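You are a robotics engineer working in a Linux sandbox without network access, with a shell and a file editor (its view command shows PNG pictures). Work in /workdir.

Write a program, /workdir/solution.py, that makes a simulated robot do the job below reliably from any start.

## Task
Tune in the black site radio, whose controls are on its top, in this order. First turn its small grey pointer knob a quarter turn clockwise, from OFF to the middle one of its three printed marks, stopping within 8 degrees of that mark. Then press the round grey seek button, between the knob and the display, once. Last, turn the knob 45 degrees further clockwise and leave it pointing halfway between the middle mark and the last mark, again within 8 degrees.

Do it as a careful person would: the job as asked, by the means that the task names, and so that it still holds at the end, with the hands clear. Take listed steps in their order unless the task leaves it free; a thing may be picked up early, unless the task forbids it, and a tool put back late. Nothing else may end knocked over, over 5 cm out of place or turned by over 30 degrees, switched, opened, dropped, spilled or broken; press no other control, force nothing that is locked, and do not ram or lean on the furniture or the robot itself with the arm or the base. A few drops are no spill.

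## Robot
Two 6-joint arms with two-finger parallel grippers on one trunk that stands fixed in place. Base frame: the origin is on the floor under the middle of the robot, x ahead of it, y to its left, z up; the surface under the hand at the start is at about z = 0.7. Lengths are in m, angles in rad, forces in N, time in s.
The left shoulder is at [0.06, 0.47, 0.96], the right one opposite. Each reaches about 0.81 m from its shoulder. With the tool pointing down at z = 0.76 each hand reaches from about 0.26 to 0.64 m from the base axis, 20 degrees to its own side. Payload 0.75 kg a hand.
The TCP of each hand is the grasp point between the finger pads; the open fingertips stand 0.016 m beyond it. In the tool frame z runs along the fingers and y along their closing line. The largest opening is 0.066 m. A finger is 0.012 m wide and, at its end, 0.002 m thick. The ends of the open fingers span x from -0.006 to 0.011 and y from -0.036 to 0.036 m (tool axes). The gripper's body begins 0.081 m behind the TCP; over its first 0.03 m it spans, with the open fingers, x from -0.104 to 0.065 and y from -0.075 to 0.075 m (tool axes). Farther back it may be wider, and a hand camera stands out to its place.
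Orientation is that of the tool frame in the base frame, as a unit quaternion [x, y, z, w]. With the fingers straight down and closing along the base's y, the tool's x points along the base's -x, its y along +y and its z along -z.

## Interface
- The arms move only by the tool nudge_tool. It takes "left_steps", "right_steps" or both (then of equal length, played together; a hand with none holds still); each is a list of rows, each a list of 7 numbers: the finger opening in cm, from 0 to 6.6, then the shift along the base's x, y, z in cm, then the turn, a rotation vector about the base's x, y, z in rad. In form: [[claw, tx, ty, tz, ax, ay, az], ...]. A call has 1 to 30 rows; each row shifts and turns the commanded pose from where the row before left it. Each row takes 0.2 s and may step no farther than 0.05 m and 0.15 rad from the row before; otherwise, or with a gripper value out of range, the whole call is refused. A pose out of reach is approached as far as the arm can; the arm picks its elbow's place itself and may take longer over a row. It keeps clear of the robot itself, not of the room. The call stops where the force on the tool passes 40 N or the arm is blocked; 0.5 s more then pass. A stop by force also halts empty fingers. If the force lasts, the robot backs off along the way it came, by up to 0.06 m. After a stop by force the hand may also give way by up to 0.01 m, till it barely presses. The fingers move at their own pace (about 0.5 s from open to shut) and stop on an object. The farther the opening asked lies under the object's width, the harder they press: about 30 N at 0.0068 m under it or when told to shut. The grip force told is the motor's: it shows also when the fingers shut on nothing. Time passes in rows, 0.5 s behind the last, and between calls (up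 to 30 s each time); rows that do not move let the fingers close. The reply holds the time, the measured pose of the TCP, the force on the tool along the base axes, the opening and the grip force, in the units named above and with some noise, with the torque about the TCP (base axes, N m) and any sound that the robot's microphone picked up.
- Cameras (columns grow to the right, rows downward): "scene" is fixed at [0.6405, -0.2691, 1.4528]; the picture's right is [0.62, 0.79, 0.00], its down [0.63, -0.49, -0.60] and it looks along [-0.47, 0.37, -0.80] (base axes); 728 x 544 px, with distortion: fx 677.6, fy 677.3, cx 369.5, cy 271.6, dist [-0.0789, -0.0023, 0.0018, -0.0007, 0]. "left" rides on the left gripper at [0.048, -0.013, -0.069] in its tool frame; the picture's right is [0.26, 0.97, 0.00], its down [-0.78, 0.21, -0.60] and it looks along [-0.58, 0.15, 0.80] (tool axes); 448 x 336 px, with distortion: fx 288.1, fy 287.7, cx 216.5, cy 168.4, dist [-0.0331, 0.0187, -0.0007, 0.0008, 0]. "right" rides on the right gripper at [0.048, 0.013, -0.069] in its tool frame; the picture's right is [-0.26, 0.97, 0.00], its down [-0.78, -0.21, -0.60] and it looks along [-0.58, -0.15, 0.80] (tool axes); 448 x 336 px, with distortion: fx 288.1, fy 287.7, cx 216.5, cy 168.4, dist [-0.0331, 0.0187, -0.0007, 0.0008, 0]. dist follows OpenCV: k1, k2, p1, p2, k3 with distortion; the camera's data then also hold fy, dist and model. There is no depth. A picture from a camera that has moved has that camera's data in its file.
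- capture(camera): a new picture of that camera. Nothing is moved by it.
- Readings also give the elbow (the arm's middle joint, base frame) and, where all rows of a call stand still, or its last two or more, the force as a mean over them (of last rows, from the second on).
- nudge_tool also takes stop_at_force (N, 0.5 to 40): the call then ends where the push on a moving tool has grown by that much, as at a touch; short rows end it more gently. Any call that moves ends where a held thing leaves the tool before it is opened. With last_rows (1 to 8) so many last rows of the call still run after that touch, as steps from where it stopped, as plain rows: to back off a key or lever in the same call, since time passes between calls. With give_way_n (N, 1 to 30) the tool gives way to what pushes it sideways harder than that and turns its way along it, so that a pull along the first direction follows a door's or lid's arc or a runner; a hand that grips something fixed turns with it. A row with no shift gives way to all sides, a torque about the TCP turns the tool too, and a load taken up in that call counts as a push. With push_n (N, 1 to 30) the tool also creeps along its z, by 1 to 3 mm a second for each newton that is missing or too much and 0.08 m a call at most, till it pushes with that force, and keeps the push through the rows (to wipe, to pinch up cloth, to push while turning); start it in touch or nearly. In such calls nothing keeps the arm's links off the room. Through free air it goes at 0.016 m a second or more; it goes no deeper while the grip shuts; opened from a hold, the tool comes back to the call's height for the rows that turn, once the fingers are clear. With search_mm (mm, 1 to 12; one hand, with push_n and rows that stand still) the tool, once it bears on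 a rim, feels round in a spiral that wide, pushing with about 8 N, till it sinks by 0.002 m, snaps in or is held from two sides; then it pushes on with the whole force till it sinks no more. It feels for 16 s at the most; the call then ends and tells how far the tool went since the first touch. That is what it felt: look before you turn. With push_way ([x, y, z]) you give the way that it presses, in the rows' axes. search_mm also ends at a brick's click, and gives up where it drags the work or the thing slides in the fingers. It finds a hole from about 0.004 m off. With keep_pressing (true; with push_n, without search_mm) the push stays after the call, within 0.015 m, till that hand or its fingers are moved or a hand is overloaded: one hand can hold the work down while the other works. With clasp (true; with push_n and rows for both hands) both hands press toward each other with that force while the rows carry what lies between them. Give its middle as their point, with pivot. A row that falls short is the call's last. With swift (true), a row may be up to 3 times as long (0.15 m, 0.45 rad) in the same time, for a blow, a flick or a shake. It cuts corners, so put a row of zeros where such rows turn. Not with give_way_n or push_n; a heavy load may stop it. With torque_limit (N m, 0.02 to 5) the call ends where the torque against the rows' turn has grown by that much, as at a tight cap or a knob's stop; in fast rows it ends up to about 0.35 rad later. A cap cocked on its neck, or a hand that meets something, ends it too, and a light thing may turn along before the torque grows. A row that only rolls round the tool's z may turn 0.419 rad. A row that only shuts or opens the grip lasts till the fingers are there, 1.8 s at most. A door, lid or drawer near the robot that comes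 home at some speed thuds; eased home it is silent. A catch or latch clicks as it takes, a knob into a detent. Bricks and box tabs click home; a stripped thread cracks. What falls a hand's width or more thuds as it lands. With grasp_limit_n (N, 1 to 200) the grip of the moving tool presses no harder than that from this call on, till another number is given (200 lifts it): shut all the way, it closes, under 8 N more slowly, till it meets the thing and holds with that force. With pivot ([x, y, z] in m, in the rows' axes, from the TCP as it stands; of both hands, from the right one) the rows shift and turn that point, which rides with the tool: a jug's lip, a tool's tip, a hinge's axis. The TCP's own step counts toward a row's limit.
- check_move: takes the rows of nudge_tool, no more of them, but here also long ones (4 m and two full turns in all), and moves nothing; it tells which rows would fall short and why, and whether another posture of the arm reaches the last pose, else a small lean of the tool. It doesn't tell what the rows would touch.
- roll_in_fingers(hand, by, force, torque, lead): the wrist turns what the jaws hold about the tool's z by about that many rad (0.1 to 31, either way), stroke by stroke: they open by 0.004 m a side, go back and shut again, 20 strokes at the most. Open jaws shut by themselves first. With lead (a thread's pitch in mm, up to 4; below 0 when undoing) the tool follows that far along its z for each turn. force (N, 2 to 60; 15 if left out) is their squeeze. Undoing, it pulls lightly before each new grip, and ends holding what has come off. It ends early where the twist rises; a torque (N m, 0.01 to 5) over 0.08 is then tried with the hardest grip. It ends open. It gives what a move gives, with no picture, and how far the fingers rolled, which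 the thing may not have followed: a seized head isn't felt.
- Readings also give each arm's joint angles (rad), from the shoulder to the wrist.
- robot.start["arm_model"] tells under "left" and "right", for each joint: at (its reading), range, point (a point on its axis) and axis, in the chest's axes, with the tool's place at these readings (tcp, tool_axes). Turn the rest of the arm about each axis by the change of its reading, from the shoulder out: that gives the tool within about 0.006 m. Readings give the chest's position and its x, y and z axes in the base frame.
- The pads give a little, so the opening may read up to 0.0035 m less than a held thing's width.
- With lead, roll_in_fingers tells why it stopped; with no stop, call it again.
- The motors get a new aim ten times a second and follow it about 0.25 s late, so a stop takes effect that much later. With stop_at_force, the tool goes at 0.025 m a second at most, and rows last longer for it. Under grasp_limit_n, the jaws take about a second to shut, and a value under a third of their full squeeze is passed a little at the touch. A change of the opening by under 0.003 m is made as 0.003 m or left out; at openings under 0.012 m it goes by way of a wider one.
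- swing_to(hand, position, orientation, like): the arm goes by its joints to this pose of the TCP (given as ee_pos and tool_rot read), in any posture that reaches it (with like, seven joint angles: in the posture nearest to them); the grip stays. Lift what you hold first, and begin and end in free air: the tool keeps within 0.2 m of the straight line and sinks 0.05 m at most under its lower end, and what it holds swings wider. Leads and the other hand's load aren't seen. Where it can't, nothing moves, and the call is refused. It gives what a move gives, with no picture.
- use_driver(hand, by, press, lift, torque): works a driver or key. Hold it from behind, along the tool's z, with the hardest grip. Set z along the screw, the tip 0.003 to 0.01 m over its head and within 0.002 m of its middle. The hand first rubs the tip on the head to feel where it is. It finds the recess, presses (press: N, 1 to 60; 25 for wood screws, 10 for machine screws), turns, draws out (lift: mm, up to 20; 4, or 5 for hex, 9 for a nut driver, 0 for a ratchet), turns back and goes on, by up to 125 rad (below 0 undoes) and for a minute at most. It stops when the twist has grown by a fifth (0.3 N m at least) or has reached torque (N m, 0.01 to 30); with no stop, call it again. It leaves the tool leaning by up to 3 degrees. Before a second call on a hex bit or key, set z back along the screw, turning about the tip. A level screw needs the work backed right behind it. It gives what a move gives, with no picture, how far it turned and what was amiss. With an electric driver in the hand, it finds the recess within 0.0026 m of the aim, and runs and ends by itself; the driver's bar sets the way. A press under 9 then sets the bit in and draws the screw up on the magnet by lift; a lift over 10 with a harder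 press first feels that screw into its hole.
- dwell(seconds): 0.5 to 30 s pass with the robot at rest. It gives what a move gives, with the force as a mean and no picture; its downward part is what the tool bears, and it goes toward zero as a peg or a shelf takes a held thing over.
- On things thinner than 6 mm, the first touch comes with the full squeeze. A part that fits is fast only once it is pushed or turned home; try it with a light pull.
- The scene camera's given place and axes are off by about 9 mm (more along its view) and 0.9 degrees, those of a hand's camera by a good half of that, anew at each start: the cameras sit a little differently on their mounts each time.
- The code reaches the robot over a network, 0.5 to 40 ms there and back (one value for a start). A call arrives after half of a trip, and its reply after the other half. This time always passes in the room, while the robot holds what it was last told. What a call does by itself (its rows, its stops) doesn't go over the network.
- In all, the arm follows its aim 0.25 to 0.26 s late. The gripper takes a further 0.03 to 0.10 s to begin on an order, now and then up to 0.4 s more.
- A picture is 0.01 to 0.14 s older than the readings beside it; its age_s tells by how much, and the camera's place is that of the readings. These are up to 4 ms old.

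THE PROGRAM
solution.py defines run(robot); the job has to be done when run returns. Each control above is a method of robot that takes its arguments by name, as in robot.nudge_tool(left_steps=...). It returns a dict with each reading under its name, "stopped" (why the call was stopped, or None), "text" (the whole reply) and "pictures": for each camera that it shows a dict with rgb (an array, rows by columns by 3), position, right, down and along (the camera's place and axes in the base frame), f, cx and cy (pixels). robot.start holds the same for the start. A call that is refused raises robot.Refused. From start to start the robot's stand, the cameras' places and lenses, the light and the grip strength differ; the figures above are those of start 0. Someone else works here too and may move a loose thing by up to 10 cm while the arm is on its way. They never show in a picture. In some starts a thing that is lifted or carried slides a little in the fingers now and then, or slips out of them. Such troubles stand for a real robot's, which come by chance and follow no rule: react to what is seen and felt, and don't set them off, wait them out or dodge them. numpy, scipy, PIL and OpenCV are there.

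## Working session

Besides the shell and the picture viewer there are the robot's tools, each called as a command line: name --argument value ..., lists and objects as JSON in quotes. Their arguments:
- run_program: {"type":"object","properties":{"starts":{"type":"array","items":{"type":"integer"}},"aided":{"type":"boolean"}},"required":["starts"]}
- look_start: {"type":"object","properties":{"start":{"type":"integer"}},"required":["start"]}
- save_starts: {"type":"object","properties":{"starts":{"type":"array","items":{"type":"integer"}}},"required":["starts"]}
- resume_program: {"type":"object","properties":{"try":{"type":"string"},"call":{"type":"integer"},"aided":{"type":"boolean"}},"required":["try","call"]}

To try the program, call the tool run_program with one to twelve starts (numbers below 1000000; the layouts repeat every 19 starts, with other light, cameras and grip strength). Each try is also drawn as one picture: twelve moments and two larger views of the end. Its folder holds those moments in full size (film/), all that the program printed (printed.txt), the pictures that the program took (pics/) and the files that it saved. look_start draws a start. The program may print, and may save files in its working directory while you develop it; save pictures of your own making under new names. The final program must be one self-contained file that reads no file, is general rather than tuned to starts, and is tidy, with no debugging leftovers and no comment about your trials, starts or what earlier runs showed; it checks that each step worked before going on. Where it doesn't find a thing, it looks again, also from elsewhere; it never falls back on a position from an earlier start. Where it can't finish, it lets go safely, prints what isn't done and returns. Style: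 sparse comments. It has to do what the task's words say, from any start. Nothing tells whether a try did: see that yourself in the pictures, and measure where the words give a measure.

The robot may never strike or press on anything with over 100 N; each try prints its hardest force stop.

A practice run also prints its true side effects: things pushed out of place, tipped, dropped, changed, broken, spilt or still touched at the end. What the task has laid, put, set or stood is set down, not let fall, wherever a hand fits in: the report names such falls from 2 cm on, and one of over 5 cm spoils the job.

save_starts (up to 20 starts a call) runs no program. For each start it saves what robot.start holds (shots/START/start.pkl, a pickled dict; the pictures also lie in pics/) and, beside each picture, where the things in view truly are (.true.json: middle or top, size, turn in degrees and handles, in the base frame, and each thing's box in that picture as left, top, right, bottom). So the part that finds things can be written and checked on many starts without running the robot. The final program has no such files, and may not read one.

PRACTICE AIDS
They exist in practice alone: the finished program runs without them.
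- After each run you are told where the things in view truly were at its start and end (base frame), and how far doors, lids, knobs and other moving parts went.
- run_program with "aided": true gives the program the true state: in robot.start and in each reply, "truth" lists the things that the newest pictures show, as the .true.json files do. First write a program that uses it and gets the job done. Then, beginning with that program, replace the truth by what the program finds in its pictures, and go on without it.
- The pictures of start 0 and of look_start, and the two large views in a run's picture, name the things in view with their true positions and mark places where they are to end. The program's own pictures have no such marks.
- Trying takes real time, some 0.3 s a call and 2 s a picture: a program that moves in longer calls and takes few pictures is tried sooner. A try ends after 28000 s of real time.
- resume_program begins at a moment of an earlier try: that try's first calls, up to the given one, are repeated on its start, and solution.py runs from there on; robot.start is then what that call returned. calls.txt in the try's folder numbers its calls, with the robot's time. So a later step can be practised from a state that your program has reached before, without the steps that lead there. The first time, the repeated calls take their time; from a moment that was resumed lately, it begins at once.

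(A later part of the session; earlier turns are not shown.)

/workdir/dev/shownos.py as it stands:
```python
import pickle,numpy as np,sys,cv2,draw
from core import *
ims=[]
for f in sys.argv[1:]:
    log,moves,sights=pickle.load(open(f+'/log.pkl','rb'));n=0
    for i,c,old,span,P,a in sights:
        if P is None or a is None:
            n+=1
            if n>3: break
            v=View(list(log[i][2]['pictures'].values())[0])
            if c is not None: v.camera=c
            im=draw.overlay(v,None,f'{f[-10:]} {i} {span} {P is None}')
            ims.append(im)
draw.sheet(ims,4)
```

View /tmp/m.png

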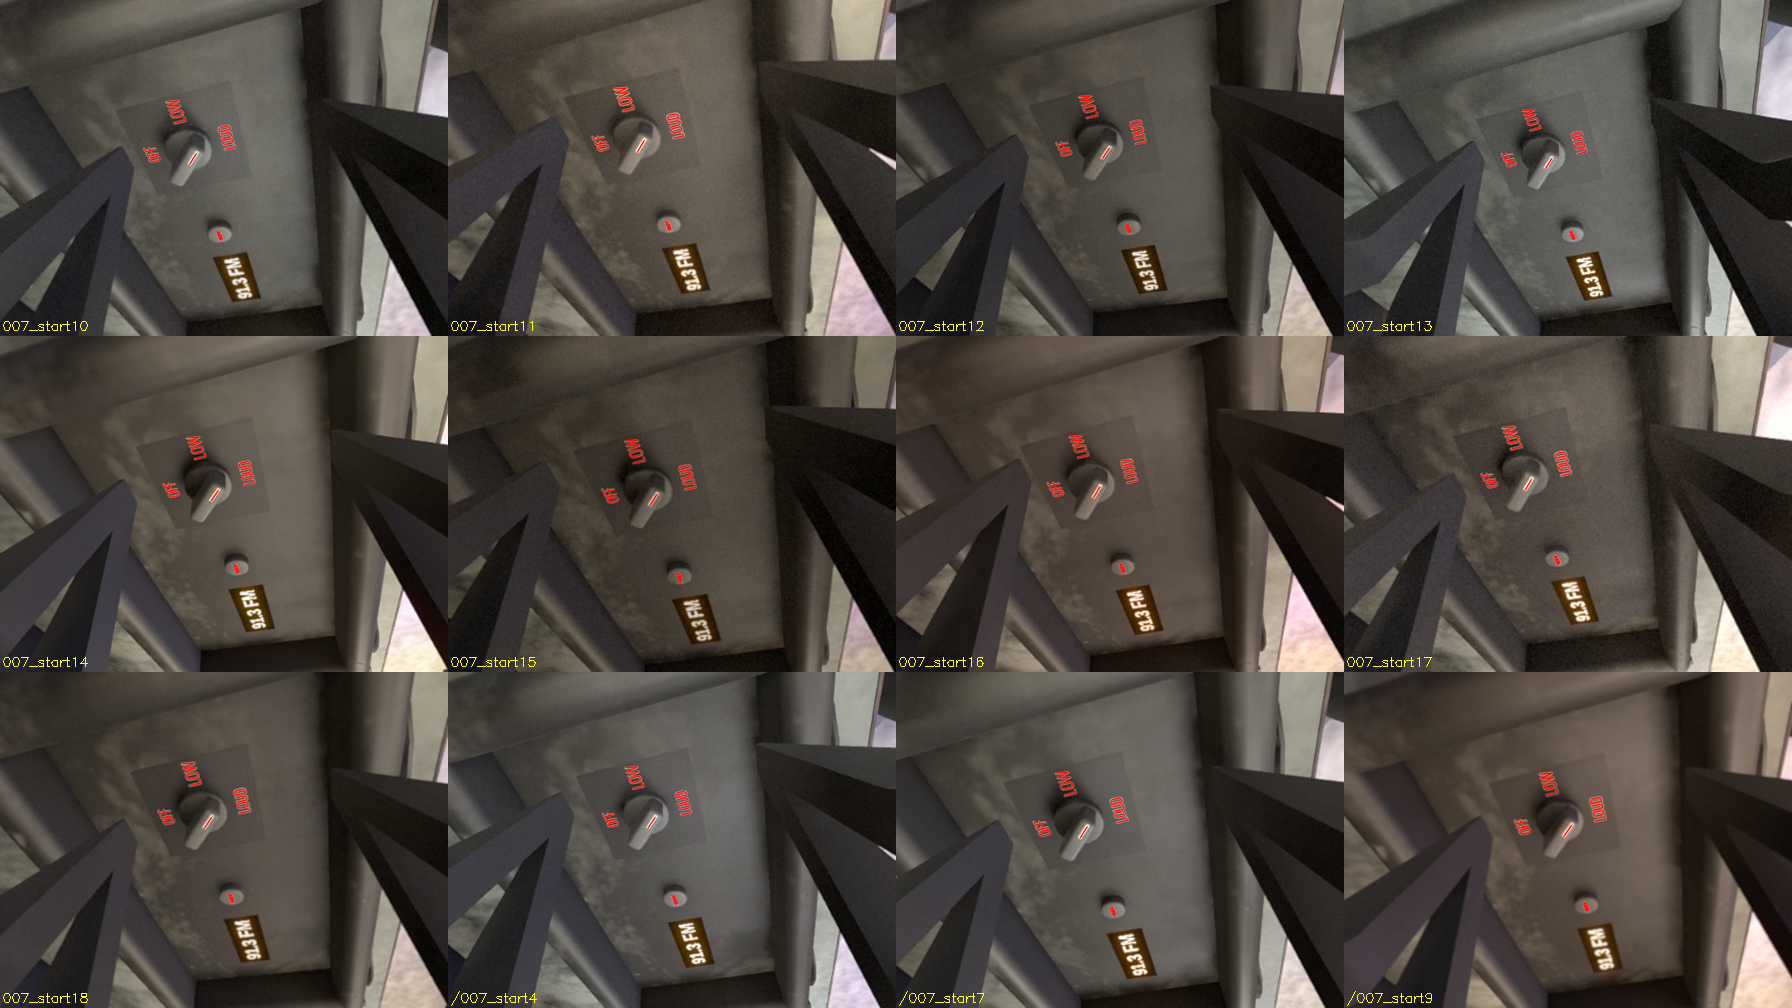

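```bash
cd /workdir/dev; grep -B4 -A8 '>> 20' ../runs/007_start14/trace.txt; grep -B3 -A3 'NO SIGHT' ../runs/007_start1[47]/trace.txt; grep -A2 -B3 '>> 20' ../runs/007_start{11,7}/trace.txt; python shownos.py ../runs/007_start1[47]
```

```text
   r t=35.6 err [-0.3 -2.1 -5.3] [-0.5  0.1 -0. ] F [-19.  -18.4   2.1] w 0.0659
sight 16 [ 0.2 -0.5  0.1] -0.4 pads [ 1.9 -0.4 17.6] tips [ 0.7  4.1 11.4] [0.0, -0.0]
   r t=37.7 err [-0.2  0.7 -0.4] [ 0.3  0.2 -0.2] F [12.5 11.  -5.6] w 0.0659
sight 18 [-0.1  0.3  0. ] 0.3 pads [-0.4 -0.3 22.6] tips [-1.6  4.2 16.4] [0.0, -0.0]
   >> 20 click stopped in row 25 (right hand): the held thing left the tool; the commanded pose is now the measured one
   r t=48.8 err [ 1.1  2.2 12.7] [-1.4 -0.4 -0.6] F [-6.9 -6.8 -0.5] w 0.0
   r t=50.8 err [1.  0.1 0.3] [ 0.  -0.4  0.1] F [-1.4 -1.4 -9. ] w 0.0
   r t=55.1 err [-2.2  1.3 -0.5] [ 0.1 -0.1 -0.1] F [20.4 18.1 -1.9] w 0.0659
sight 24 [0.9 3.  0.4] 90.0 pads [ 59.3 -34.   95.3] tips [ 62.5 -34.   88.2] [89.1, -0.0]
   r t=60.2 err [ 2.5 -0.9 11.7] [ 1.1 -0.8 -0.1] F [11.3 10.6  0.9] w 0.0659
   l t=64.0 err [-0.5  0.6 -2.8] [-0.1  0.   0.3] F [-16.5  11.3  -1.1] w 0.0659
mount [ 2.83 -2.74  1.19  0.03  0.04 -0.01] 0.84
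NO SIGHT 27 the left camera does not find the radio's controls
../runs/007_start14/trace.txt-   r t=60.2 err [ 2.5 -0.9 11.7] [ 1.1 -0.8 -0.1] F [11.3 10.6  0.9] w 0.0659
../runs/007_start14/trace.txt-   l t=64.0 err [-0.5  0.6 -2.8] [-0.1  0.   0.3] F [-16.5  11.3  -1.1] w 0.0659
../runs/007_start14/trace.txt-mount [ 2.83 -2.74  1.19  0.03  0.04 -0.01] 0.84
../runs/007_start14/trace.txt:NO SIGHT 27 the left camera does not find the radio's controls
../runs/007_start14/trace.txt-   l t=68.0 err [0.3 1.  0.9] [ 0.3  0.2 -0.1] F [ 19.  -13.   -1.1] w 0.0659
../runs/007_start14/trace.txt-sight 29 [-7.8  0.7  7.3] 88.8 pads [-241.5   -7.8  104.5] tips [-245.3   -7.6   97.7] [89.1, -0.0]
../runs/007_start14/trace.txt-   l t=73.4 err [ 0.2 -0.2 -0.1] [-0.1 -0.1 -0.4] F [-13.   11.7   1.4] w 0.0659
--
../runs/007_start17/trace.txt-   l t=80.1 err [ 0.6 -1.5  7.7] [-0.4 -0.8 -0.2] F [-2.2  0.5 14.2] w 0.0
../runs/007_start17/trace.txt-   l t=82.5 err [ 4.  -4.9 11.1] [-1.1 -0.8  0.1] F [ -1.6   1.4 -10. ] w 0.0
../runs/007_start17/trace.txt-   l t=87.1 err [ 1.6 -0.4  3.1] [-0.5 -0.6 -0. ] F [ 18.3 -14.5  -3.4] w 0.0658
../runs/007_start17/trace.txt:NO SIGHT 41 the left camera does not find the radio's controls
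../runs/007_start17/trace.txt-   l t=90.5 err [1.2 0.6 3.5] [-0.1 -0.2 -0.3] F [ 20.7 -14.3  -1.1] w 0.0658
../runs/007_start17/trace.txt-sight 43 [-1.9  1.8 -4.5] 90.3 pads [-245.8  -17.1  104.2] tips [-249.2  -17.1   97.2] [90.8, -0.0]
../runs/007_start17/trace.txt-display likeness 0.57667863
../runs/007_start11/trace.txt-sight 16 [-0.1 -0.2 -0.1] 1.3 pads [-2.   0.9 27.4] tips [-3.2  5.7 21.3] [0.0, -0.0]
../runs/007_start11/trace.txt-   r t=37.9 err [ 0.9 -0.5  0.3] [-0.   0.  -0.4] F [16.2 17.3 -3.3] w 0.066
../runs/007_start11/trace.txt-sight 18 [0.  0.2 0.2] 2.3 pads [ 1.1  0.8 23. ] tips [-0.2  5.5 17. ] [0.0, -0.0]
../runs/007_start11/trace.txt:   >> 20 click None
../runs/007_start11/trace.txt-   r t=47.2 err [-1.9 -2.7  3.3] [-2.7  0.5 -0.6] F [-24.8 -26.1  -8.4] w 0.0127
../runs/007_start11/trace.txt-   r t=50.9 err [0.8 0.2 1.1] [-0.1 -0.1  0.2] F [ 2.   1.9 -8.3] w 0.0657
--
../runs/007_start7/trace.txt-sight 16 [-0.8  0.5  0.1] 1.0 pads [ 2.2  0.4 19.8] tips [ 1.8  4.3 13.1] [0.0, -0.0]
../runs/007_start7/trace.txt-   r t=37.3 err [ 0.3 -0.1 -0.9] [-0.4 -0.2  0.5] F [-1.7 -2.3 -6.5] w 0.066
../runs/007_start7/trace.txt-sight 18 [0.4 0.3 0.5] -0.3 pads [ 0.2 -0.1 21.6] tips [-0.1  3.8 14.9] [0.0, -0.0]
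../runs/007_start7/trace.txt:   >> 20 click None
../runs/007_start7/trace.txt-   r t=46.9 err [-1.3 -1.9  2.5] [-1.8  0.1 -0.1] F [-25.  -24.7  -9.2] w 0.0114
../runs/007_start7/trace.txt-   r t=50.7 err [-1.2 -0.5  0.2] [ 0.1  0.  -0.2] F [-2.1 -1.2 -8.7] w 0.066
```

View /tmp/m.png

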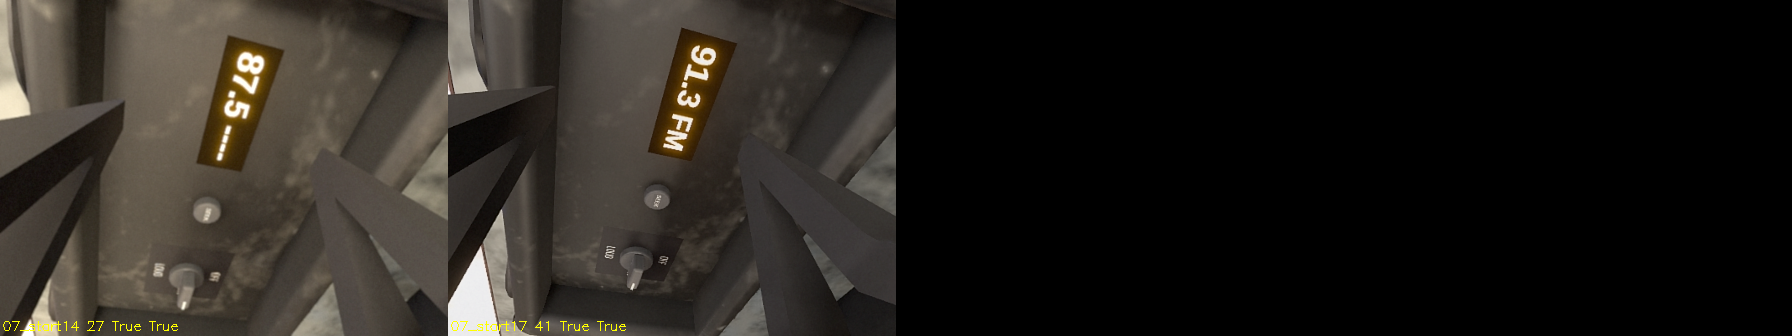

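```bash
cd /workdir; ls; ls dev runs; wc dev/core.py dev/job.py; cat dev/core.py
```

```text
dev
pics
runs
shots
solution.py
start0
dev:
D4.pkl
a1.py
a2.py
a3.py
a4.py
core.py
core_old.py
draw.py
ds.py
fing.pkl
fing.py
fitcmd.py
fitlead.py
fittrack.py
full.py
harness.py
job.py
job0.py
mont.py
pm.pkl
pm.py
shownos.py
summ.py
t1.py
t10.py
t2.py
t3.py
t4.py
t5.py
t6.py
t7.py
t8.py
t9.py
util.py

runs:
002_start2
003_start2
004_start2
005_start0
005_start1
005_start2
006_start3
006_start4
006_start5
006_start6
006_start7
006_start8
007_start10
007_start11
007_start12
007_start13
007_start14
007_start15
007_start16
007_start17
007_start18
007_start4
007_start7
007_start9
  461  2711 20965 dev/core.py
  176   834  7707 dev/job.py
  637  3545 28672 total
"""Tune the site radio: knob to LOW, one press of SEEK, knob on to halfway between LOW and LOUD.

The arms' readings are too rough for this, so all aiming is done in the hand cameras: the open
fingers tell where a camera sits on its hand, the print on the radio's top where the radio is.
Poses are 4 x 4 matrices; lengths are in m and angles in degrees unless a comment says otherwise.
"""
from collections import namedtuple

import cv2
import numpy as np
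from scipy.optimize import least_squares, minimize
from scipy.spatial.transform import Rotation

MM = 1e-3

# The panel's frame: origin under the knob, x to the right as the print reads, y toward OFF, z up.
PANEL_HEIGHT = 0.77
KNOB_GRIP = np.array([0, 0, 23]) * MM
BUTTON_TOP = np.array([-90, 0, 9]) * MM
DISPLAY_MIDDLE = np.array([-175, 0, 0]) * MM
DISPLAY_HALF = np.array([42, 15, 0]) * MM
UP = np.array([0, 0, 1]) * MM
BAR_WIDTH = 12 * MM
MIDDLE_MARK, FINAL_ANGLE = 90, 135

STROKES = {
    "O": [[(.3, 0), (.7, 0), (1, .17), (1, .83), (.7, 1), (.3, 1), (0, .83), (0, .17), (.3, 0)]],
    "F": [[(0, 0), (0, 1), (1, 1)], [(0, .52), (.8, .52)]],
    "L": [[(0, 1), (0, 0), (1, 0)]],
    "W": [[(0, 1), (.24, 0), (.5, 1), (.76, 0), (1, 1)]],
    "U": [[(0, 1), (0, .17), (.3, 0), (.7, 0), (1, .17), (1, 1)]],
    "D": [[(0, 0), (0, 1), (.65, 1), (1, .83), (1, .17), (.65, 0), (0, 0)]],
    "S": [[(0, .15), (.5, 0), (1, .25), (0, .75), (.5, 1), (1, .85)]],
    "E": [[(1, 0), (0, 0), (0, 1), (1, 1)], [(0, .5), (.9, .5)]],
    "K": [[(0, 0), (0, 1)], [(1, 1), (.1, .5), (1, 0)]],
    "I": [[(0, 0), (0, 1)]],
}

# Per joint, shoulder to wrist: stiffness (N m / rad), friction and the load that helps it one way (N m),
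# and how far the joint hangs below its aim (rad).
STIFFNESS = np.array([200, 160, 190, 50, 100, 25])
FRICTION = np.array([0.45, 3.6, 1.4, 0.1, 0.3, 0.05])
LOAD = np.array([0, 1.2, 0, 0, 0, 0])
SAG = np.array([0, 0.013, 0.009, 0, 0.003, 0])
EASY_REACH = 0.563
OPEN = 0.066
# In the tool's frame.
PADS = np.array([0, 0, 9]) * MM
TIPS = np.array([3.4, 0, 16]) * MM
# A finger's outline as its camera sees it, with y counted outward from the pad.
FINGER_EDGES = np.array([[(8.3, 3.3, 15), (16.0, 16.4, -20)],
                         [(6.7, 0.1, 16), (0.0, 0.1, 16)],
                         [(-1.7, 0.2, 15), (-13.5, 3.2, -20)]]) * MM


class Trouble(Exception):
    """A step did not work out."""


def pose(shift=(0, 0, 0), turn=(0, 0, 0)):
    matrix = np.eye(4)
    matrix[:3, :3] = Rotation.from_rotvec(turn, degrees=True).as_matrix()
    matrix[:3, 3] = shift
    return matrix


def spin(angle):
    return pose(turn=(0, 0, angle))


def carry(frame, points):
    return np.asarray(points) @ frame[:3, :3].T + frame[:3, 3]


def unit(vector):
    return vector / np.linalg.norm(vector, axis=-1, keepdims=True)


def heading(frame, direction):
    """Degrees clockwise from the frame's y to a direction, as seen from above."""
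    x, y, _ = frame[:3, :3].T @ direction
    return np.degrees(np.arctan2(x, y))


def levelled(panel):
    return pose((*panel[:2, 3], PANEL_HEIGHT), (0, 0, -heading(np.eye(4), panel[:3, 1])))


def step_between(a, b):
    """Shift and rotation vector (rad) from pose a to pose b."""
    return np.r_[b[:3, 3] - a[:3, 3], Rotation.from_matrix(b[:3, :3] @ a[:3, :3].T).as_rotvec()]


def grid(low, high, pixel, z):
    x, y = np.meshgrid(*(np.arange(a, b + pixel / 2, pixel) for a, b in zip(low, high)))
    return np.dstack([x, y, np.full_like(x, z)])


def standardised(values, floor=0.0):
    values = values - values.mean()
    return values / np.sqrt((values ** 2).sum() + values.size * floor ** 2)


class Print:
    """Light lettering on a level face, from its letters' sides and its foot and head, in mm."""

    def __init__(self, text, sides, foot, head, z=0.0, pen=0.4, margin=(1.2, 2.0)):
        self.layout = text, sides, foot, head
        self.z, self.pen, self.margin = z * MM, pen * MM, np.array(margin) * MM
        lines = []
        for letter, left, right in zip(text, sides[::2], sides[1::2]):
            for stroke in STROKES[letter]:
                points = np.array(stroke) * (right - left, head - foot) + (left, foot)
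                lines += zip(points, points[1:])
        self.lines = np.array(lines) * MM
        self.low = self.lines.min(axis=(0, 1)) - self.margin
        self.high = self.lines.max(axis=(0, 1)) + self.margin
        self.middle = np.r_[(self.low + self.high) / 2, self.z]

    def letters(self):
        text, sides, foot, head = self.layout
        return [Print(c, sides[2 * i:2 * i + 2], foot, head) for i, c in enumerate(text)]

    def draw(self, pixel, blur):
        points = grid(self.low, self.high, pixel, self.z)
        start, along = self.lines[:, 0], self.lines[:, 1] - self.lines[:, 0]
        offset = points[:, :, None, :2] - start
        share = np.clip((offset * along).sum(-1) / (along ** 2).sum(-1), 0, 1)
        gap = np.linalg.norm(offset - share[..., None] * along, axis=-1).min(-1)
        ink = np.exp(-0.5 * (gap / np.hypot(self.pen, blur)) ** 2)
        return points, standardised(ink).astype(np.float32)


MARKS = [
    Print("OFF", (-6.0, -2.2, -0.3, 2.2, 3.9, 6.3), 24.4, 31.9),
    Print("LOW", (20.5, 22.9, 24.9, 28.6, 30.4, 36.7), -3.8, 3.7),
    Print("LOUD", (-9.0, -6.7, -4.8, -1.2, 0.5, 4.1, 6.2, 9.5), -31.6, -24.3),
]
SEEK = Print("SEEK", (-96.1, -93.5, -92.7, -90.6, -89.5, -87.4, -86.0, -83.9), -1.3, 1.3,
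             z=9, pen=0.2, margin=(1.8, 2.0))
POINTER = Print("I", (0, 0), 5.0, 15.0, z=28, pen=0.9, margin=(3.0, 2.5))
DISPLAY_OFF = Print("OFF", (-210, -188, -178, -164, -155, -140), -11.5, 11.5, pen=2.4, margin=(7, 5))
LETTERS = [letter for mark in MARKS for letter in mark.letters()]


class View:
    """A picture with its camera."""

    def __init__(self, picture):
        self.picture = picture
        axes = np.array([picture[k] for k in ("right", "down", "along")]).T
        self.camera = pose(picture["position"], Rotation.from_matrix(axes).as_rotvec(degrees=True))
        self.grey = np.log(picture["rgb"].astype(np.float32).mean(axis=2) + 30)

    def pixels(self, seen):
        """Pixels of points given in the camera's axes; those far outside its view get (-99, -99)."""
        p = self.picture
        k1, k2, p1, p2, k3 = p.get("dist", np.zeros(5))
        depth = np.maximum(seen[..., 2], 1e-4)
        x, y = seen[..., 0] / depth, seen[..., 1] / depth
        r2 = x * x + y * y
        gain = 1 + r2 * (k1 + r2 * (k2 + r2 * k3))
        u = p["cx"] + p["f"] * (x * gain + 2 * p1 * x * y + p2 * (r2 + 2 * x * x))
        v = p["cy"] + p.get("fy", p["f"]) * (y * gain + 2 * p2 * x * y + p1 * (r2 + 2 * y * y))
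        return np.where((r2 < 2)[..., None], np.stack([u, v], -1), -99)

    def project(self, frame, points):
        return self.pixels(carry(np.linalg.inv(self.camera) @ frame, points))

    def shows(self, frame, points):
        pixels = self.project(frame, points)
        return bool(np.all((pixels > 0) & (pixels < np.array(self.grey.shape[::-1]) - 1)))

    def sample(self, frame, points):
        return lookup(self.grey, self.project(frame, points))

    def footprint(self, frame, point):
        """The size of a pixel at a point."""
        return np.linalg.norm(carry(frame, point) - self.camera[:3, 3]) / self.picture["f"]


def lookup(image, pixels):
    return cv2.remap(image, pixels.astype(np.float32), None, cv2.INTER_LINEAR,
                     borderMode=cv2.BORDER_REPLICATE)


# ---------------------------------------------------------------- finding the radio in a picture

Match = namedtuple("Match", "score frame spots")
Sight = namedtuple("Sight", "panel angle")


def variants(frame, turns, heights=(0,)):
    return [frame @ pose((0, 0, height * MM), (0, 0, turn)) for turn in turns for height in heights]


def search(view, frames, prints, span, pixel, slack=0.0):
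    """The best match of the prints within span of any of the frames; each may be off its place by slack."""
    pad, give = round(span / pixel), round(slack / pixel)
    patterns = []
    for item in prints:
        points, ink = item.draw(pixel, 0.8 * max(pixel, view.footprint(frames[0], item.middle)))
        low, high = points[0, 0, :2] - pad * pixel, points[-1, -1, :2] + pad * pixel
        patterns.append((grid(low, high, pixel, item.z), ink))

    def scored(frame):
        maps = [likeness(view.sample(frame, points), ink) for points, ink in patterns]
        total = sum(cv2.dilate(np.maximum(m, 0) ** 2, np.ones((2 * give + 1,) * 2)) for m in maps)
        return total.max(), np.unravel_index(total.argmax(), total.shape), frame, maps

    score, (row, column), frame, maps = max(map(scored, frames), key=lambda result: result[0])
    spots = {}
    for item, scores in zip(prints, maps):
        top, left = max(row - give, 0), max(column - give, 0)
        _, peak, _, (x, y) = cv2.minMaxLoc(scores[top:row + give + 1, left:column + give + 1])
        if peak > 0.55:
            shift = np.array([left + x - pad, top + y - pad, 0]) * pixel
            spots[item] = view.project(frame, item.middle + shift)
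    return Match(np.sqrt(score), frame @ pose(np.array([column - pad, row - pad, 0]) * pixel), spots)


def likeness(image, ink):
    """Normalised correlation, damped where the image has little contrast."""
    rows, columns = np.array(image.shape) - ink.shape + 1
    mean, square = (cv2.blur(m, ink.shape[::-1], anchor=(0, 0))[:rows, :columns]
                    for m in (image, image * image))
    spread = np.sqrt(ink.size * (square - mean * mean + 0.05 ** 2))
    return cv2.matchTemplate(image, ink, cv2.TM_CCORR) / spread


def find_display(view):
    """The best match of the display's OFF anywhere in reach; its frame is a rough pose of the panel."""
    frames = variants(pose((0.5, 0, PANEL_HEIGHT)), range(0, 360, 8))
    return search(view, [frame @ pose(-DISPLAY_MIDDLE) for frame in frames], [DISPLAY_OFF], 0.5, 2 * MM)


def sight_panel(view, guess, wide):
    """The panel's pose as this view shows it and the pointer's angle if it is readable, or None."""
    words = MARKS + [SEEK]
    if wide:
        frames = variants(guess, range(-35, 36, 5), (-14, 0, 14))
        guess = search(view, frames, words, 140 * MM, 0.8 * MM, slack=5 * MM).frame
    match = search(view, variants(guess, (-3, 0, 3), (-7, 0, 7)), words, 20 * MM, 0.45 * MM, slack=4 * MM)
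    if len(match.spots) < (2 if wide else 1):
        return None
    # Unknowns: the panel's shift (mm) and turn from the guess, the pointer's angle and its shift (mm).
    doubt = np.r_[[15, 15, 15, 4, 4, 4] if wide else [6, 6, 6, 2, 2, 2], 1000, 0.5, 0.5]

    def placed(x, item=None):
        panel = guess @ pose(x[:3] * MM, x[3:6])
        return panel @ spin(-x[6]) @ pose(np.r_[x[7:], 0] * MM) if item is POINTER else panel

    def spot_errors(x):
        errors = [view.project(placed(x), item.middle) - spot for item, spot in match.spots.items()]
        return np.r_[np.ravel(errors), x / doubt]

    def polish(x, prints, blur):
        drawn = {item: item.draw(0.35 * MM, max(blur, 0.8 * view.footprint(placed(x), item.middle)))
                 for item in prints}

        def mismatch(x, item):
            points, ink = drawn[item]
            return (standardised(view.sample(placed(x, item), points), 0.02) - ink).ravel()

        def errors(x):
            return np.concatenate([mismatch(x, item) / 0.12 for item in clear] + [x / doubt])

        clear = [item for item in prints
                 if (mismatch(x, item) ** 2).sum() < 0.8 and view.shows(placed(x, item), item.middle)]
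        return least_squares(errors, x, jac=lambda x: slopes(errors, x), max_nfev=12).x, clear

    x = np.r_[carry(np.linalg.inv(guess), match.frame[:3, 3]) / MM, np.zeros(6)]
    x = least_squares(spot_errors, x, loss="soft_l1").x
    x, clear = polish(x, LETTERS + [SEEK], 0.7 * MM)
    pointer = search(view, variants(placed(x), range(-210, 31, 4)), [POINTER], 2.5 * MM, 0.4 * MM)
    x[6] = (heading(placed(x), pointer.frame[:3, 1]) + 90) % 360 - 90
    x[7:] = (np.linalg.inv(placed(x, POINTER)) @ pointer.frame)[:2, 3] / MM
    for blur in (0.9 * MM, 0.5 * MM):
        x, clear = polish(x, LETTERS + [SEEK] + list(pointer.spots), blur)
    if len(clear) < (5 if wide else 3):
        return None
    return Sight(placed(x), x[6] if POINTER in clear else None)


def slopes(function, x, step=0.1):
    return np.array([function(x + d) - function(x - d) for d in step * np.eye(len(x))]).T / (2 * step)


# ---------------------------------------------------------------- the arms

def fit_mount(views, mount):
    """The camera's true pose on its hand, from the outline of the open fingers, and the fit's score."""
    edges = np.concatenate([(FINGER_EDGES + (0, OPEN / 2, 0)) * (1, side, 1) for side in (1, -1)])
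    outlines = [np.linspace(a, b, round(np.linalg.norm(b - a) / (2 * MM)) + 3) for a, b in edges]
    lens = views[0]
    normals = [unit(np.diff(lens.pixels(carry(np.linalg.inv(mount), e)), axis=0))[0, ::-1] * (1, -1)
               for e in edges]

    def edge_maps(blur):
        maps = np.zeros((len(edges),) + lens.grey.shape, np.float32)
        for view in views:
            image = np.log(cv2.GaussianBlur(view.picture["rgb"].astype(np.float32), (0, 0), blur) + 8)
            dv, du = np.gradient(image, axis=(0, 1))
            for total, (a, b) in zip(maps, normals):
                total += np.tanh(np.linalg.norm(a * du + b * dv, axis=2) * blur / 0.1) / len(views)
        return maps

    def scores(maps, shifts, turn=(0, 0, 0)):
        axes = (pose(turn=turn) @ mount)[:3, :3]
        places = mount[:3, 3] + shifts[:, None] * MM
        return np.mean([lookup(m, lens.pixels((points - places) @ axes)).mean(axis=1)
                        for m, points in zip(maps, outlines)], axis=0)

    steps = np.arange(-15, 15.1, 1.0)
    shifts = np.stack(np.meshgrid(steps, steps, steps), -1).reshape(-1, 3)
    rough = shifts[np.argsort(-scores(edge_maps(2.0), shifts))[:40:5]]
    sharp = edge_maps(1.0)

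    def cost(x):
        return 0.01 * (x[3:] ** 2).sum() / 0.4 ** 2 - scores(sharp, x[None, :3], x[3:])[0]

    corners = np.vstack([np.zeros(6), np.diag([0.7, 0.7, 0.7, 0.2, 0.2, 0.2])])
    fits = [minimize(cost, np.zeros(6), method="Nelder-Mead",
                     options={"initial_simplex": np.r_[shift, 0, 0, 0] + corners, "maxfev": 300})
            for shift in rough]
    best = min(fits, key=lambda fit: fit.fun)
    true = pose(turn=best.x[3:]) @ mount
    true[:3, 3] = mount[:3, 3] + best.x[:3] * MM
    return true, -best.fun


class Arm:
    """One arm, moved along lines in joint space so that each joint's friction can be allowed for."""

    JOINTS = [0, 1, 3, 4, 5, 6]

    def __init__(self, robot, side):
        self.robot, self.side, self.reading = robot, side, robot.start
        model = robot.start["arm_model"][side]
        chest = np.eye(4)
        chest[:3, :3] = np.array(robot.start["chest axes"]).T
        chest[:3, 3] = robot.start["chest position"]
        self.home, self.limits, points, axes = (np.array(model[k])[self.JOINTS]
                                                for k in ("at", "range", "point", "axis"))
        self.points, self.axes = carry(chest, points), unit(axes @ chest[:3, :3].T)
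        tool_turn = Rotation.from_matrix(np.array(model["tool_axes"]).T).as_rotvec(degrees=True)
        self.home_tool = chest @ pose(model["tcp"], tool_turn)
        self.shoulder = self.points[1]
        self.hand_length = np.linalg.norm(self.home_tool[:3, 3] - self.points[4])
        self.roll_sign = np.sign(self.axes[5] @ self.home_tool[:3, 2])
        self.opening, self.clicks = OPEN, 0
        first = View(robot.start["pictures"][side])
        self.open_views = [first]
        self.given_mount = np.linalg.inv(self.home_tool) @ first.camera
        self.mount = None

    def read(self, name):
        return np.array(self.reading[f"{self.side}_{name}"])

    @property
    def joints(self):
        return self.read("joint angles")[self.JOINTS]

    @property
    def tool(self):
        return self.forward(self.joints)[0]

    def forward(self, joints):
        """The tool's pose, and each joint's point and axis."""
        moved, points, axes = np.eye(4), [], []
        for point, axis, angle in zip(self.points, self.axes, np.degrees(joints - self.home)):
            points.append(carry(moved, point))
            axes.append(moved[:3, :3] @ axis)
            moved = moved @ pose(point, axis * angle) @ pose(-point)
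        return moved @ self.home_tool, np.array(points), np.array(axes)

    def solve(self, goal):
        def miss(five):
            tool = self.forward(np.r_[five, 0])[0]
            return np.r_[tool[:3, 3] - goal[:3, 3], 0.2 * (tool[:3, 2] - goal[:3, 2])]

        fit = least_squares(miss, self.joints[:5])
        rest = np.linalg.inv(self.forward(np.r_[fit.x, 0])[0]) @ goal
        joints = np.r_[fit.x, self.roll_sign * np.arctan2(rest[1, 0], rest[0, 0])]
        if np.abs(fit.fun).max() > MM or np.any(np.diff(np.c_[self.limits[:, 0], joints, self.limits[:, 1]]) < 0):
            raise Trouble(f"the {self.side} arm cannot reach {goal[:3, 3].round(2)}")
        return joints

    def leaning(self, frame, tool_point):
        """The tool's pose with tool_point at the frame's origin and its fingers down the frame's z,
        the camera on the side of the frame's y, and leaning as much as its reach demands."""
        outward = unit((frame[:3, 3] - self.shoulder) * (1, 1, 0))
        upright = frame @ pose(turn=180 * unit(np.array([1, 1, 0])))
        for lean in np.arange(0, 35, 0.25):
            goal = pose(turn=lean * np.cross(outward, (0, 0, 1))) @ upright
            goal[:3, 3] = frame[:3, 3] - goal[:3, :3] @ tool_point
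            if np.linalg.norm(carry(goal, (0, 0, -self.hand_length)) - self.shoulder) < EASY_REACH:
                return goal
        raise Trouble(f"{frame[:3, 3].round(2)} is too far for the {self.side} arm")

    def give(self):
        """How far each joint is held off its aim by friction and load, in rad."""
        _, points, axes = self.forward(self.joints)
        torques = (np.cross(points[4] - points, self.read("force")) + self.read("torque")) * axes
        return torques.sum(axis=1) / STIFFNESS

    def send(self, steps, **options):
        rows = []
        for step in steps:
            parts = 1 + int(max(np.linalg.norm(step[:3]) / 0.045, np.linalg.norm(step[3:]) / 0.14))
            rows += [np.r_[100 * self.opening, 100 * step[:3] / parts, step[3:] / parts].tolist()] * parts
        for first in range(0, len(rows), 30):
            self.reading = self.robot.nudge_tool(**{f"{self.side}_steps": rows[first:first + 30]}, **options)
            self.clicks += "click" in str(self.reading.get("heard"))
            if self.reading["stopped"]:
                raise Trouble(f"the {self.side} arm was stopped: {self.reading['stopped']}")

    def move_joints(self, goal, stride=20 * MM):
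        """The first step takes up each joint's friction in the way it has to go; the rest ease it there."""
        start, travel = self.joints - SAG, goal - self.joints
        lead = (np.tanh(travel / 0.002) * FRICTION - LOAD) / STIFFNESS
        whole = step_between(self.tool, self.forward(goal)[0])
        count = 2 + int(max(np.linalg.norm(whole[:3]) / stride, np.abs(travel).max() / 0.08))
        shares = np.sin(np.linspace(0, np.pi / 2, count + 1)) ** 2
        aims = [start - self.give()] + [start + lead + share * travel for share in shares]
        poses = [self.forward(aim)[0] for aim in aims]
        self.send([step_between(a, b) for a, b in zip(poses, poses[1:])] + [np.zeros(6)] * 3)

    def move(self, frame, tool_point=TIPS, stride=20 * MM):
        self.move_joints(self.solve(self.leaning(frame, tool_point)), stride)

    def roll(self, angle):
        """Turn about the fingers' direction: clockwise as seen from behind the hand."""
        self.move_joints(self.joints + np.r_[np.zeros(5), self.roll_sign * np.radians(angle)])

    def rise(self, height):
        tool = self.tool
        if height > tool[2, 3] + 5 * MM:
            tool[2, 3] = height
            self.move_joints(self.solve(tool))

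    def set_fingers(self, opening, **options):
        self.opening = opening
        self.send([np.zeros(6)] * 4, **options)

    def snap(self):
        view = View(self.robot.capture(camera=self.side)["pictures"][self.side])
        if self.mount is None and self.opening == OPEN:
            self.open_views.append(view)
        return view

    def calibrated_view(self):
        """A new picture with its camera where it truly sits, or None while that is not known."""
        view = self.snap()
        if self.mount is None:
            mount, score = fit_mount(self.open_views, self.given_mount)
            if score < 0.55:
                return None
            self.mount = mount
        view.camera = view.camera @ np.linalg.inv(self.given_mount) @ self.mount
        return view
```

```bash
cd /workdir; cat dev/job.py; cat dev/harness.py
```

```text
# ---------------------------------------------------------------- the job

# A vantage is a place over the panel and the side, clockwise from OFF, that the hand's camera is on.
# These sides keep the hand's long end away from whatever stands behind the radio.
VANTAGE = {"right": (np.array([60, -30, 90]) * MM, 90), "left": (np.array([-205, -30, 90]) * MM, 270)}
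VANTAGE_SHIFTS = np.array([(0, 0, 0), (-45, 10, 0), (45, 10, 0), (0, -70, 10),
                           (-100, -30, 10), (100, -30, 10)]) * MM
WAITING = {"right": pose((0.33, -0.25, 0.92), (0, 0, 180)), "left": pose((0.33, 0.27, 0.92))}
LOOKOUTS = {"right": [(0.42, -0.22, 0.92), (0.38, -0.08, 0.92)], "left": [(0.42, 0.22, 0.92), (0.38, 0.08, 0.92)]}
CLOSE_ENOUGH = 3.5
ATTEMPTS = 4


class Tuner:
    """The right hand works the knob and the left one the button; the idle hand waits aside."""

    def __init__(self, robot):
        self.robot = robot
        self.right, self.left = Arm(robot, "right"), Arm(robot, "left")
        self.panel = self.view = None

    def at(self, point, side):
        return self.panel @ pose(point) @ spin(-side)

    def search_views(self):
        """Sets of pictures to seek the radio in, the later ones from further places."""
        yield [View(picture) for picture in self.robot.start["pictures"].values()]
        yield [View(self.robot.capture(camera="scene")["pictures"]["scene"])]
        for arm in (self.right, self.left):
            for place in LOOKOUTS[arm.side]:
                lookout = WAITING[arm.side].copy()
                lookout[:3, 3] = place
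                arm.move(lookout)
                view = arm.snap()
                arm.move(WAITING[arm.side])
                yield [view]

    def find_radio(self):
        # Pictures against different backgrounds make the fingers' outline stand out.
        for arm in (self.left, self.right):
            for place in (pose(WAITING[arm.side][:3, 3], (0, 0, 90)), WAITING[arm.side]):
                arm.move(place)
                arm.snap()
        for views in self.search_views():
            best = max(map(find_display, views), key=lambda match: match.score)
            if best.score > 0.62:
                self.panel = best.frame
                return
        raise Trouble("the radio is not to be seen")

    def look(self, arm, wide=False):
        """Renew the panel's pose; return the pointer's angle, or None if it is not readable."""
        self.view = arm.calibrated_view()
        sight = self.view and sight_panel(self.view, levelled(self.panel) if wide else self.panel, wide)
        if not sight:
            raise Trouble(f"the {arm.side} camera does not find the radio's controls")
        self.panel = sight.panel
        return sight.angle

    def survey(self, arm):
        """Look at the whole panel, from other places too if need be; return the pointer's angle."""
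        point, side = VANTAGE[arm.side]
        for shift in VANTAGE_SHIFTS:
            try:
                arm.move(self.at(point + shift, side))
                angle = self.look(arm, wide=True)
                if angle is None:
                    raise Trouble(f"the {arm.side} camera cannot read the knob")
                return angle
            except Trouble as caught:
                trouble = caught
        raise trouble

    def approach(self, arm, tool_point, point, side):
        """Bring a point of the tool down to a point over the panel, looking after each move."""
        for height in (40, 12):
            arm.move(self.at(point + height * UP, side), tool_point, stride=12 * MM)
            self.look(arm)
        for slack in np.arange(1.5, 4.1, 0.5) * MM:
            arm.move(self.at(point, side), tool_point, stride=8 * MM)
            self.look(arm)
            miss = carry(np.linalg.inv(self.panel) @ arm.tool, tool_point) - point
            if np.all(np.abs(miss) < slack * np.array([1, 1, 1.5])):
                return
        raise Trouble(f"the {arm.side} hand does not come to rest where it should")

    def back_off(self, arm):
        """Let go and rise; fingers that hold nothing open only once they are up."""
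        if arm.opening != OPEN and arm.read("width") > 4 * MM:
            arm.set_fingers(OPEN)
        if self.panel is not None:
            arm.rise(self.panel[2, 3] + 66 * MM)
        if arm.opening != OPEN:
            arm.set_fingers(OPEN)

    def twist(self, arm, angle, target):
        self.approach(arm, PADS, KNOB_GRIP, angle)
        arm.set_fingers(0, grasp_limit_n=15)
        if abs(arm.read("width") - BAR_WIDTH) > 5 * MM:
            raise Trouble("the fingers did not close on the knob's bar")
        # The bar lines up with the pads, which face a quarter turn back from the pointer.
        angle = heading(self.panel, arm.tool[:3, 1]) - 90
        arm.roll((target - angle + 180) % 360 - 180)

    def turn_knob(self, target):
        arm, trouble = self.right, "it did not follow the fingers"
        angle = self.survey(arm)
        for _ in range(ATTEMPTS):
            try:
                self.twist(arm, angle, target)
            except Trouble as caught:
                trouble = caught
            self.back_off(arm)
            angle = self.survey(arm)
            if abs(angle - target) < CLOSE_ENOUGH:
                arm.move(WAITING[arm.side])
                return
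        raise Trouble(f"the knob stands at {angle:.0f} degrees instead of {target}: {trouble}")

    def read_display(self, arm):
        self.survey(arm)
        points = grid((DISPLAY_MIDDLE - DISPLAY_HALF)[:2], (DISPLAY_MIDDLE + DISPLAY_HALF)[:2], MM, 0)
        return cv2.GaussianBlur(self.view.sample(self.panel, points), (0, 0), 1.0)

    def poke(self, arm):
        """One stroke that only goes down, aimed below the button since the soft arm gives way."""
        side = VANTAGE[arm.side][1]
        self.approach(arm, TIPS, BUTTON_TOP + 16 * UP, side)
        arm.set_fingers(0)
        arm.move(self.at(BUTTON_TOP - 12 * UP, side), stride=4 * MM)
        for _ in range(3):
            if arm.clicks or arm.read("force")[2] > 16:
                break
            arm.send([np.r_[-3 * UP, 0, 0, 0], np.zeros(6)])

    def press_seek(self):
        arm, trouble = self.left, "the button did not click and the display did not change"
        before = standardised(self.read_display(arm)[4:-4, 4:-4])
        for _ in range(ATTEMPTS):
            arm.clicks = 0
            try:
                self.poke(arm)
            except Trouble as caught:
                trouble = caught
            self.back_off(arm)
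            changed = likeness(self.read_display(arm), before).max() < 0.75
            if changed or arm.clicks:
                arm.move(WAITING[arm.side])
                return
        raise Trouble(trouble)

    def give_up(self):
        for arm in (self.right, self.left):
            try:
                self.back_off(arm)
                arm.move(WAITING[arm.side])
            except (Trouble, self.robot.Refused) as trouble:
                print(f"The {arm.side} hand may not be clear: {trouble}.")


def run(robot):
    tuner = Tuner(robot)
    steps = [("find the radio", tuner.find_radio),
             ("turn the knob to the middle mark", lambda: tuner.turn_knob(MIDDLE_MARK)),
             ("press the seek button", tuner.press_seek),
             ("turn the knob on by 45 degrees", lambda: tuner.turn_knob(FINAL_ANGLE))]
    for done, (_, step) in enumerate(steps):
        try:
            step()
        except (Trouble, robot.Refused) as trouble:
            tuner.give_up()
            print(f"Stopped: {trouble}. Not done: {'; '.join(name for name, _ in steps[done:])}.")
            return
    print("The radio is tuned in.")


import pickle as _pickle
_run = run
_T = {}


class _Spy:
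    def __init__(self, robot):
        self._r, self.start, self.Refused = robot, robot.start, robot.Refused
        self.log = [("start", {}, robot.start)]
        _T["spy"] = self

    def __getattr__(self, name):
        def call(**kw):
            r = getattr(self._r, name)(**kw)
            self.log.append((name, kw, r))
            if r.get("heard") or r.get("stopped"):
                print("   >>", len(self.log) - 1, r.get("heard"), r.get("stopped"))
            return r
        return call


_move_joints = Arm.move_joints
_MOVES, _SIGHTS = [], []


def _logged(self, goal, *a, **k):
    q0, g0 = self.joints, self.give()
    try:
        _move_joints(self, goal, *a, **k)
    finally:
        e = step_between(self.forward(goal)[0], self.tool)
        _MOVES.append((self.side, q0, g0 * STIFFNESS, goal, self.joints, self.give() * STIFFNESS))
        print(f"   {self.side[0]} t={self.reading['time']} err", (e[:3] * 1e3).round(1), np.degrees(e[3:]).round(1), "F", self.read("force"), "w", self.read("width"))


Arm.move_joints = _logged
_look = Tuner.look


def _look2(self, arm, wide=False):
    old, span = self.panel, wide
    try:
        a = _look(self, arm, span)
    except Trouble as t:
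        print("NO SIGHT", len(_T["spy"].log) - 1, t)
        _SIGHTS.append((len(_T["spy"].log) - 1, self.view and self.view.camera, old, span, None, None))
        raise
    _SIGHTS.append((len(_T["spy"].log) - 1, self.view.camera, old, span, self.panel, a))
    rel = np.linalg.inv(self.panel) @ arm.tool
    print("sight", len(_T["spy"].log) - 1, (step_between(old, self.panel)[:3] * 1e3).round(1), a and round(a, 1), "pads", (carry(rel, PADS) * 1e3).round(1), "tips", (carry(rel, TIPS) * 1e3).round(1),
          [t.get("now") for t in _T["spy"].log[-1][2].get("truth", [])][:2])
    return a


Tuner.look = _look2
_fit_mount, _find_display, _likeness = fit_mount, find_display, likeness


def fit_mount(views, mount):
    m, s = _fit_mount(views, mount)
    print("mount", (step_between(mount, m) * [1e3, 1e3, 1e3, 57, 57, 57]).round(2), round(s, 2))
    return m, s


def find_display(view):
    m = _find_display(view)
    s, f = m[:2]
    print("display", round(float(s), 2), f[:3, 3].round(3), round(np.degrees(np.arctan2(f[1, 0], f[0, 0]))))
    return m


_read_display = Tuner.read_display


def _rd(self, arm):
    d = _read_display(self, arm)
    if "d" in _T:
        print("display likeness", likeness(d, standardised(_T["d"][4:-4, 4:-4])).max())
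    _T["d"] = d
    return d


Tuner.read_display = _rd


def run(robot):
    np.set_printoptions(suppress=True, linewidth=200)
    import contextlib, io
    spy, out = _Spy(robot), io.StringIO()
    try:
        with contextlib.redirect_stdout(out):
            _run(spy)
    finally:
        open("trace.txt", "w").write(out.getvalue())
        print(out.getvalue().strip().split("\n")[-1])
        _pickle.dump((spy.log, _MOVES, _SIGHTS), open("log.pkl", "wb"))
```

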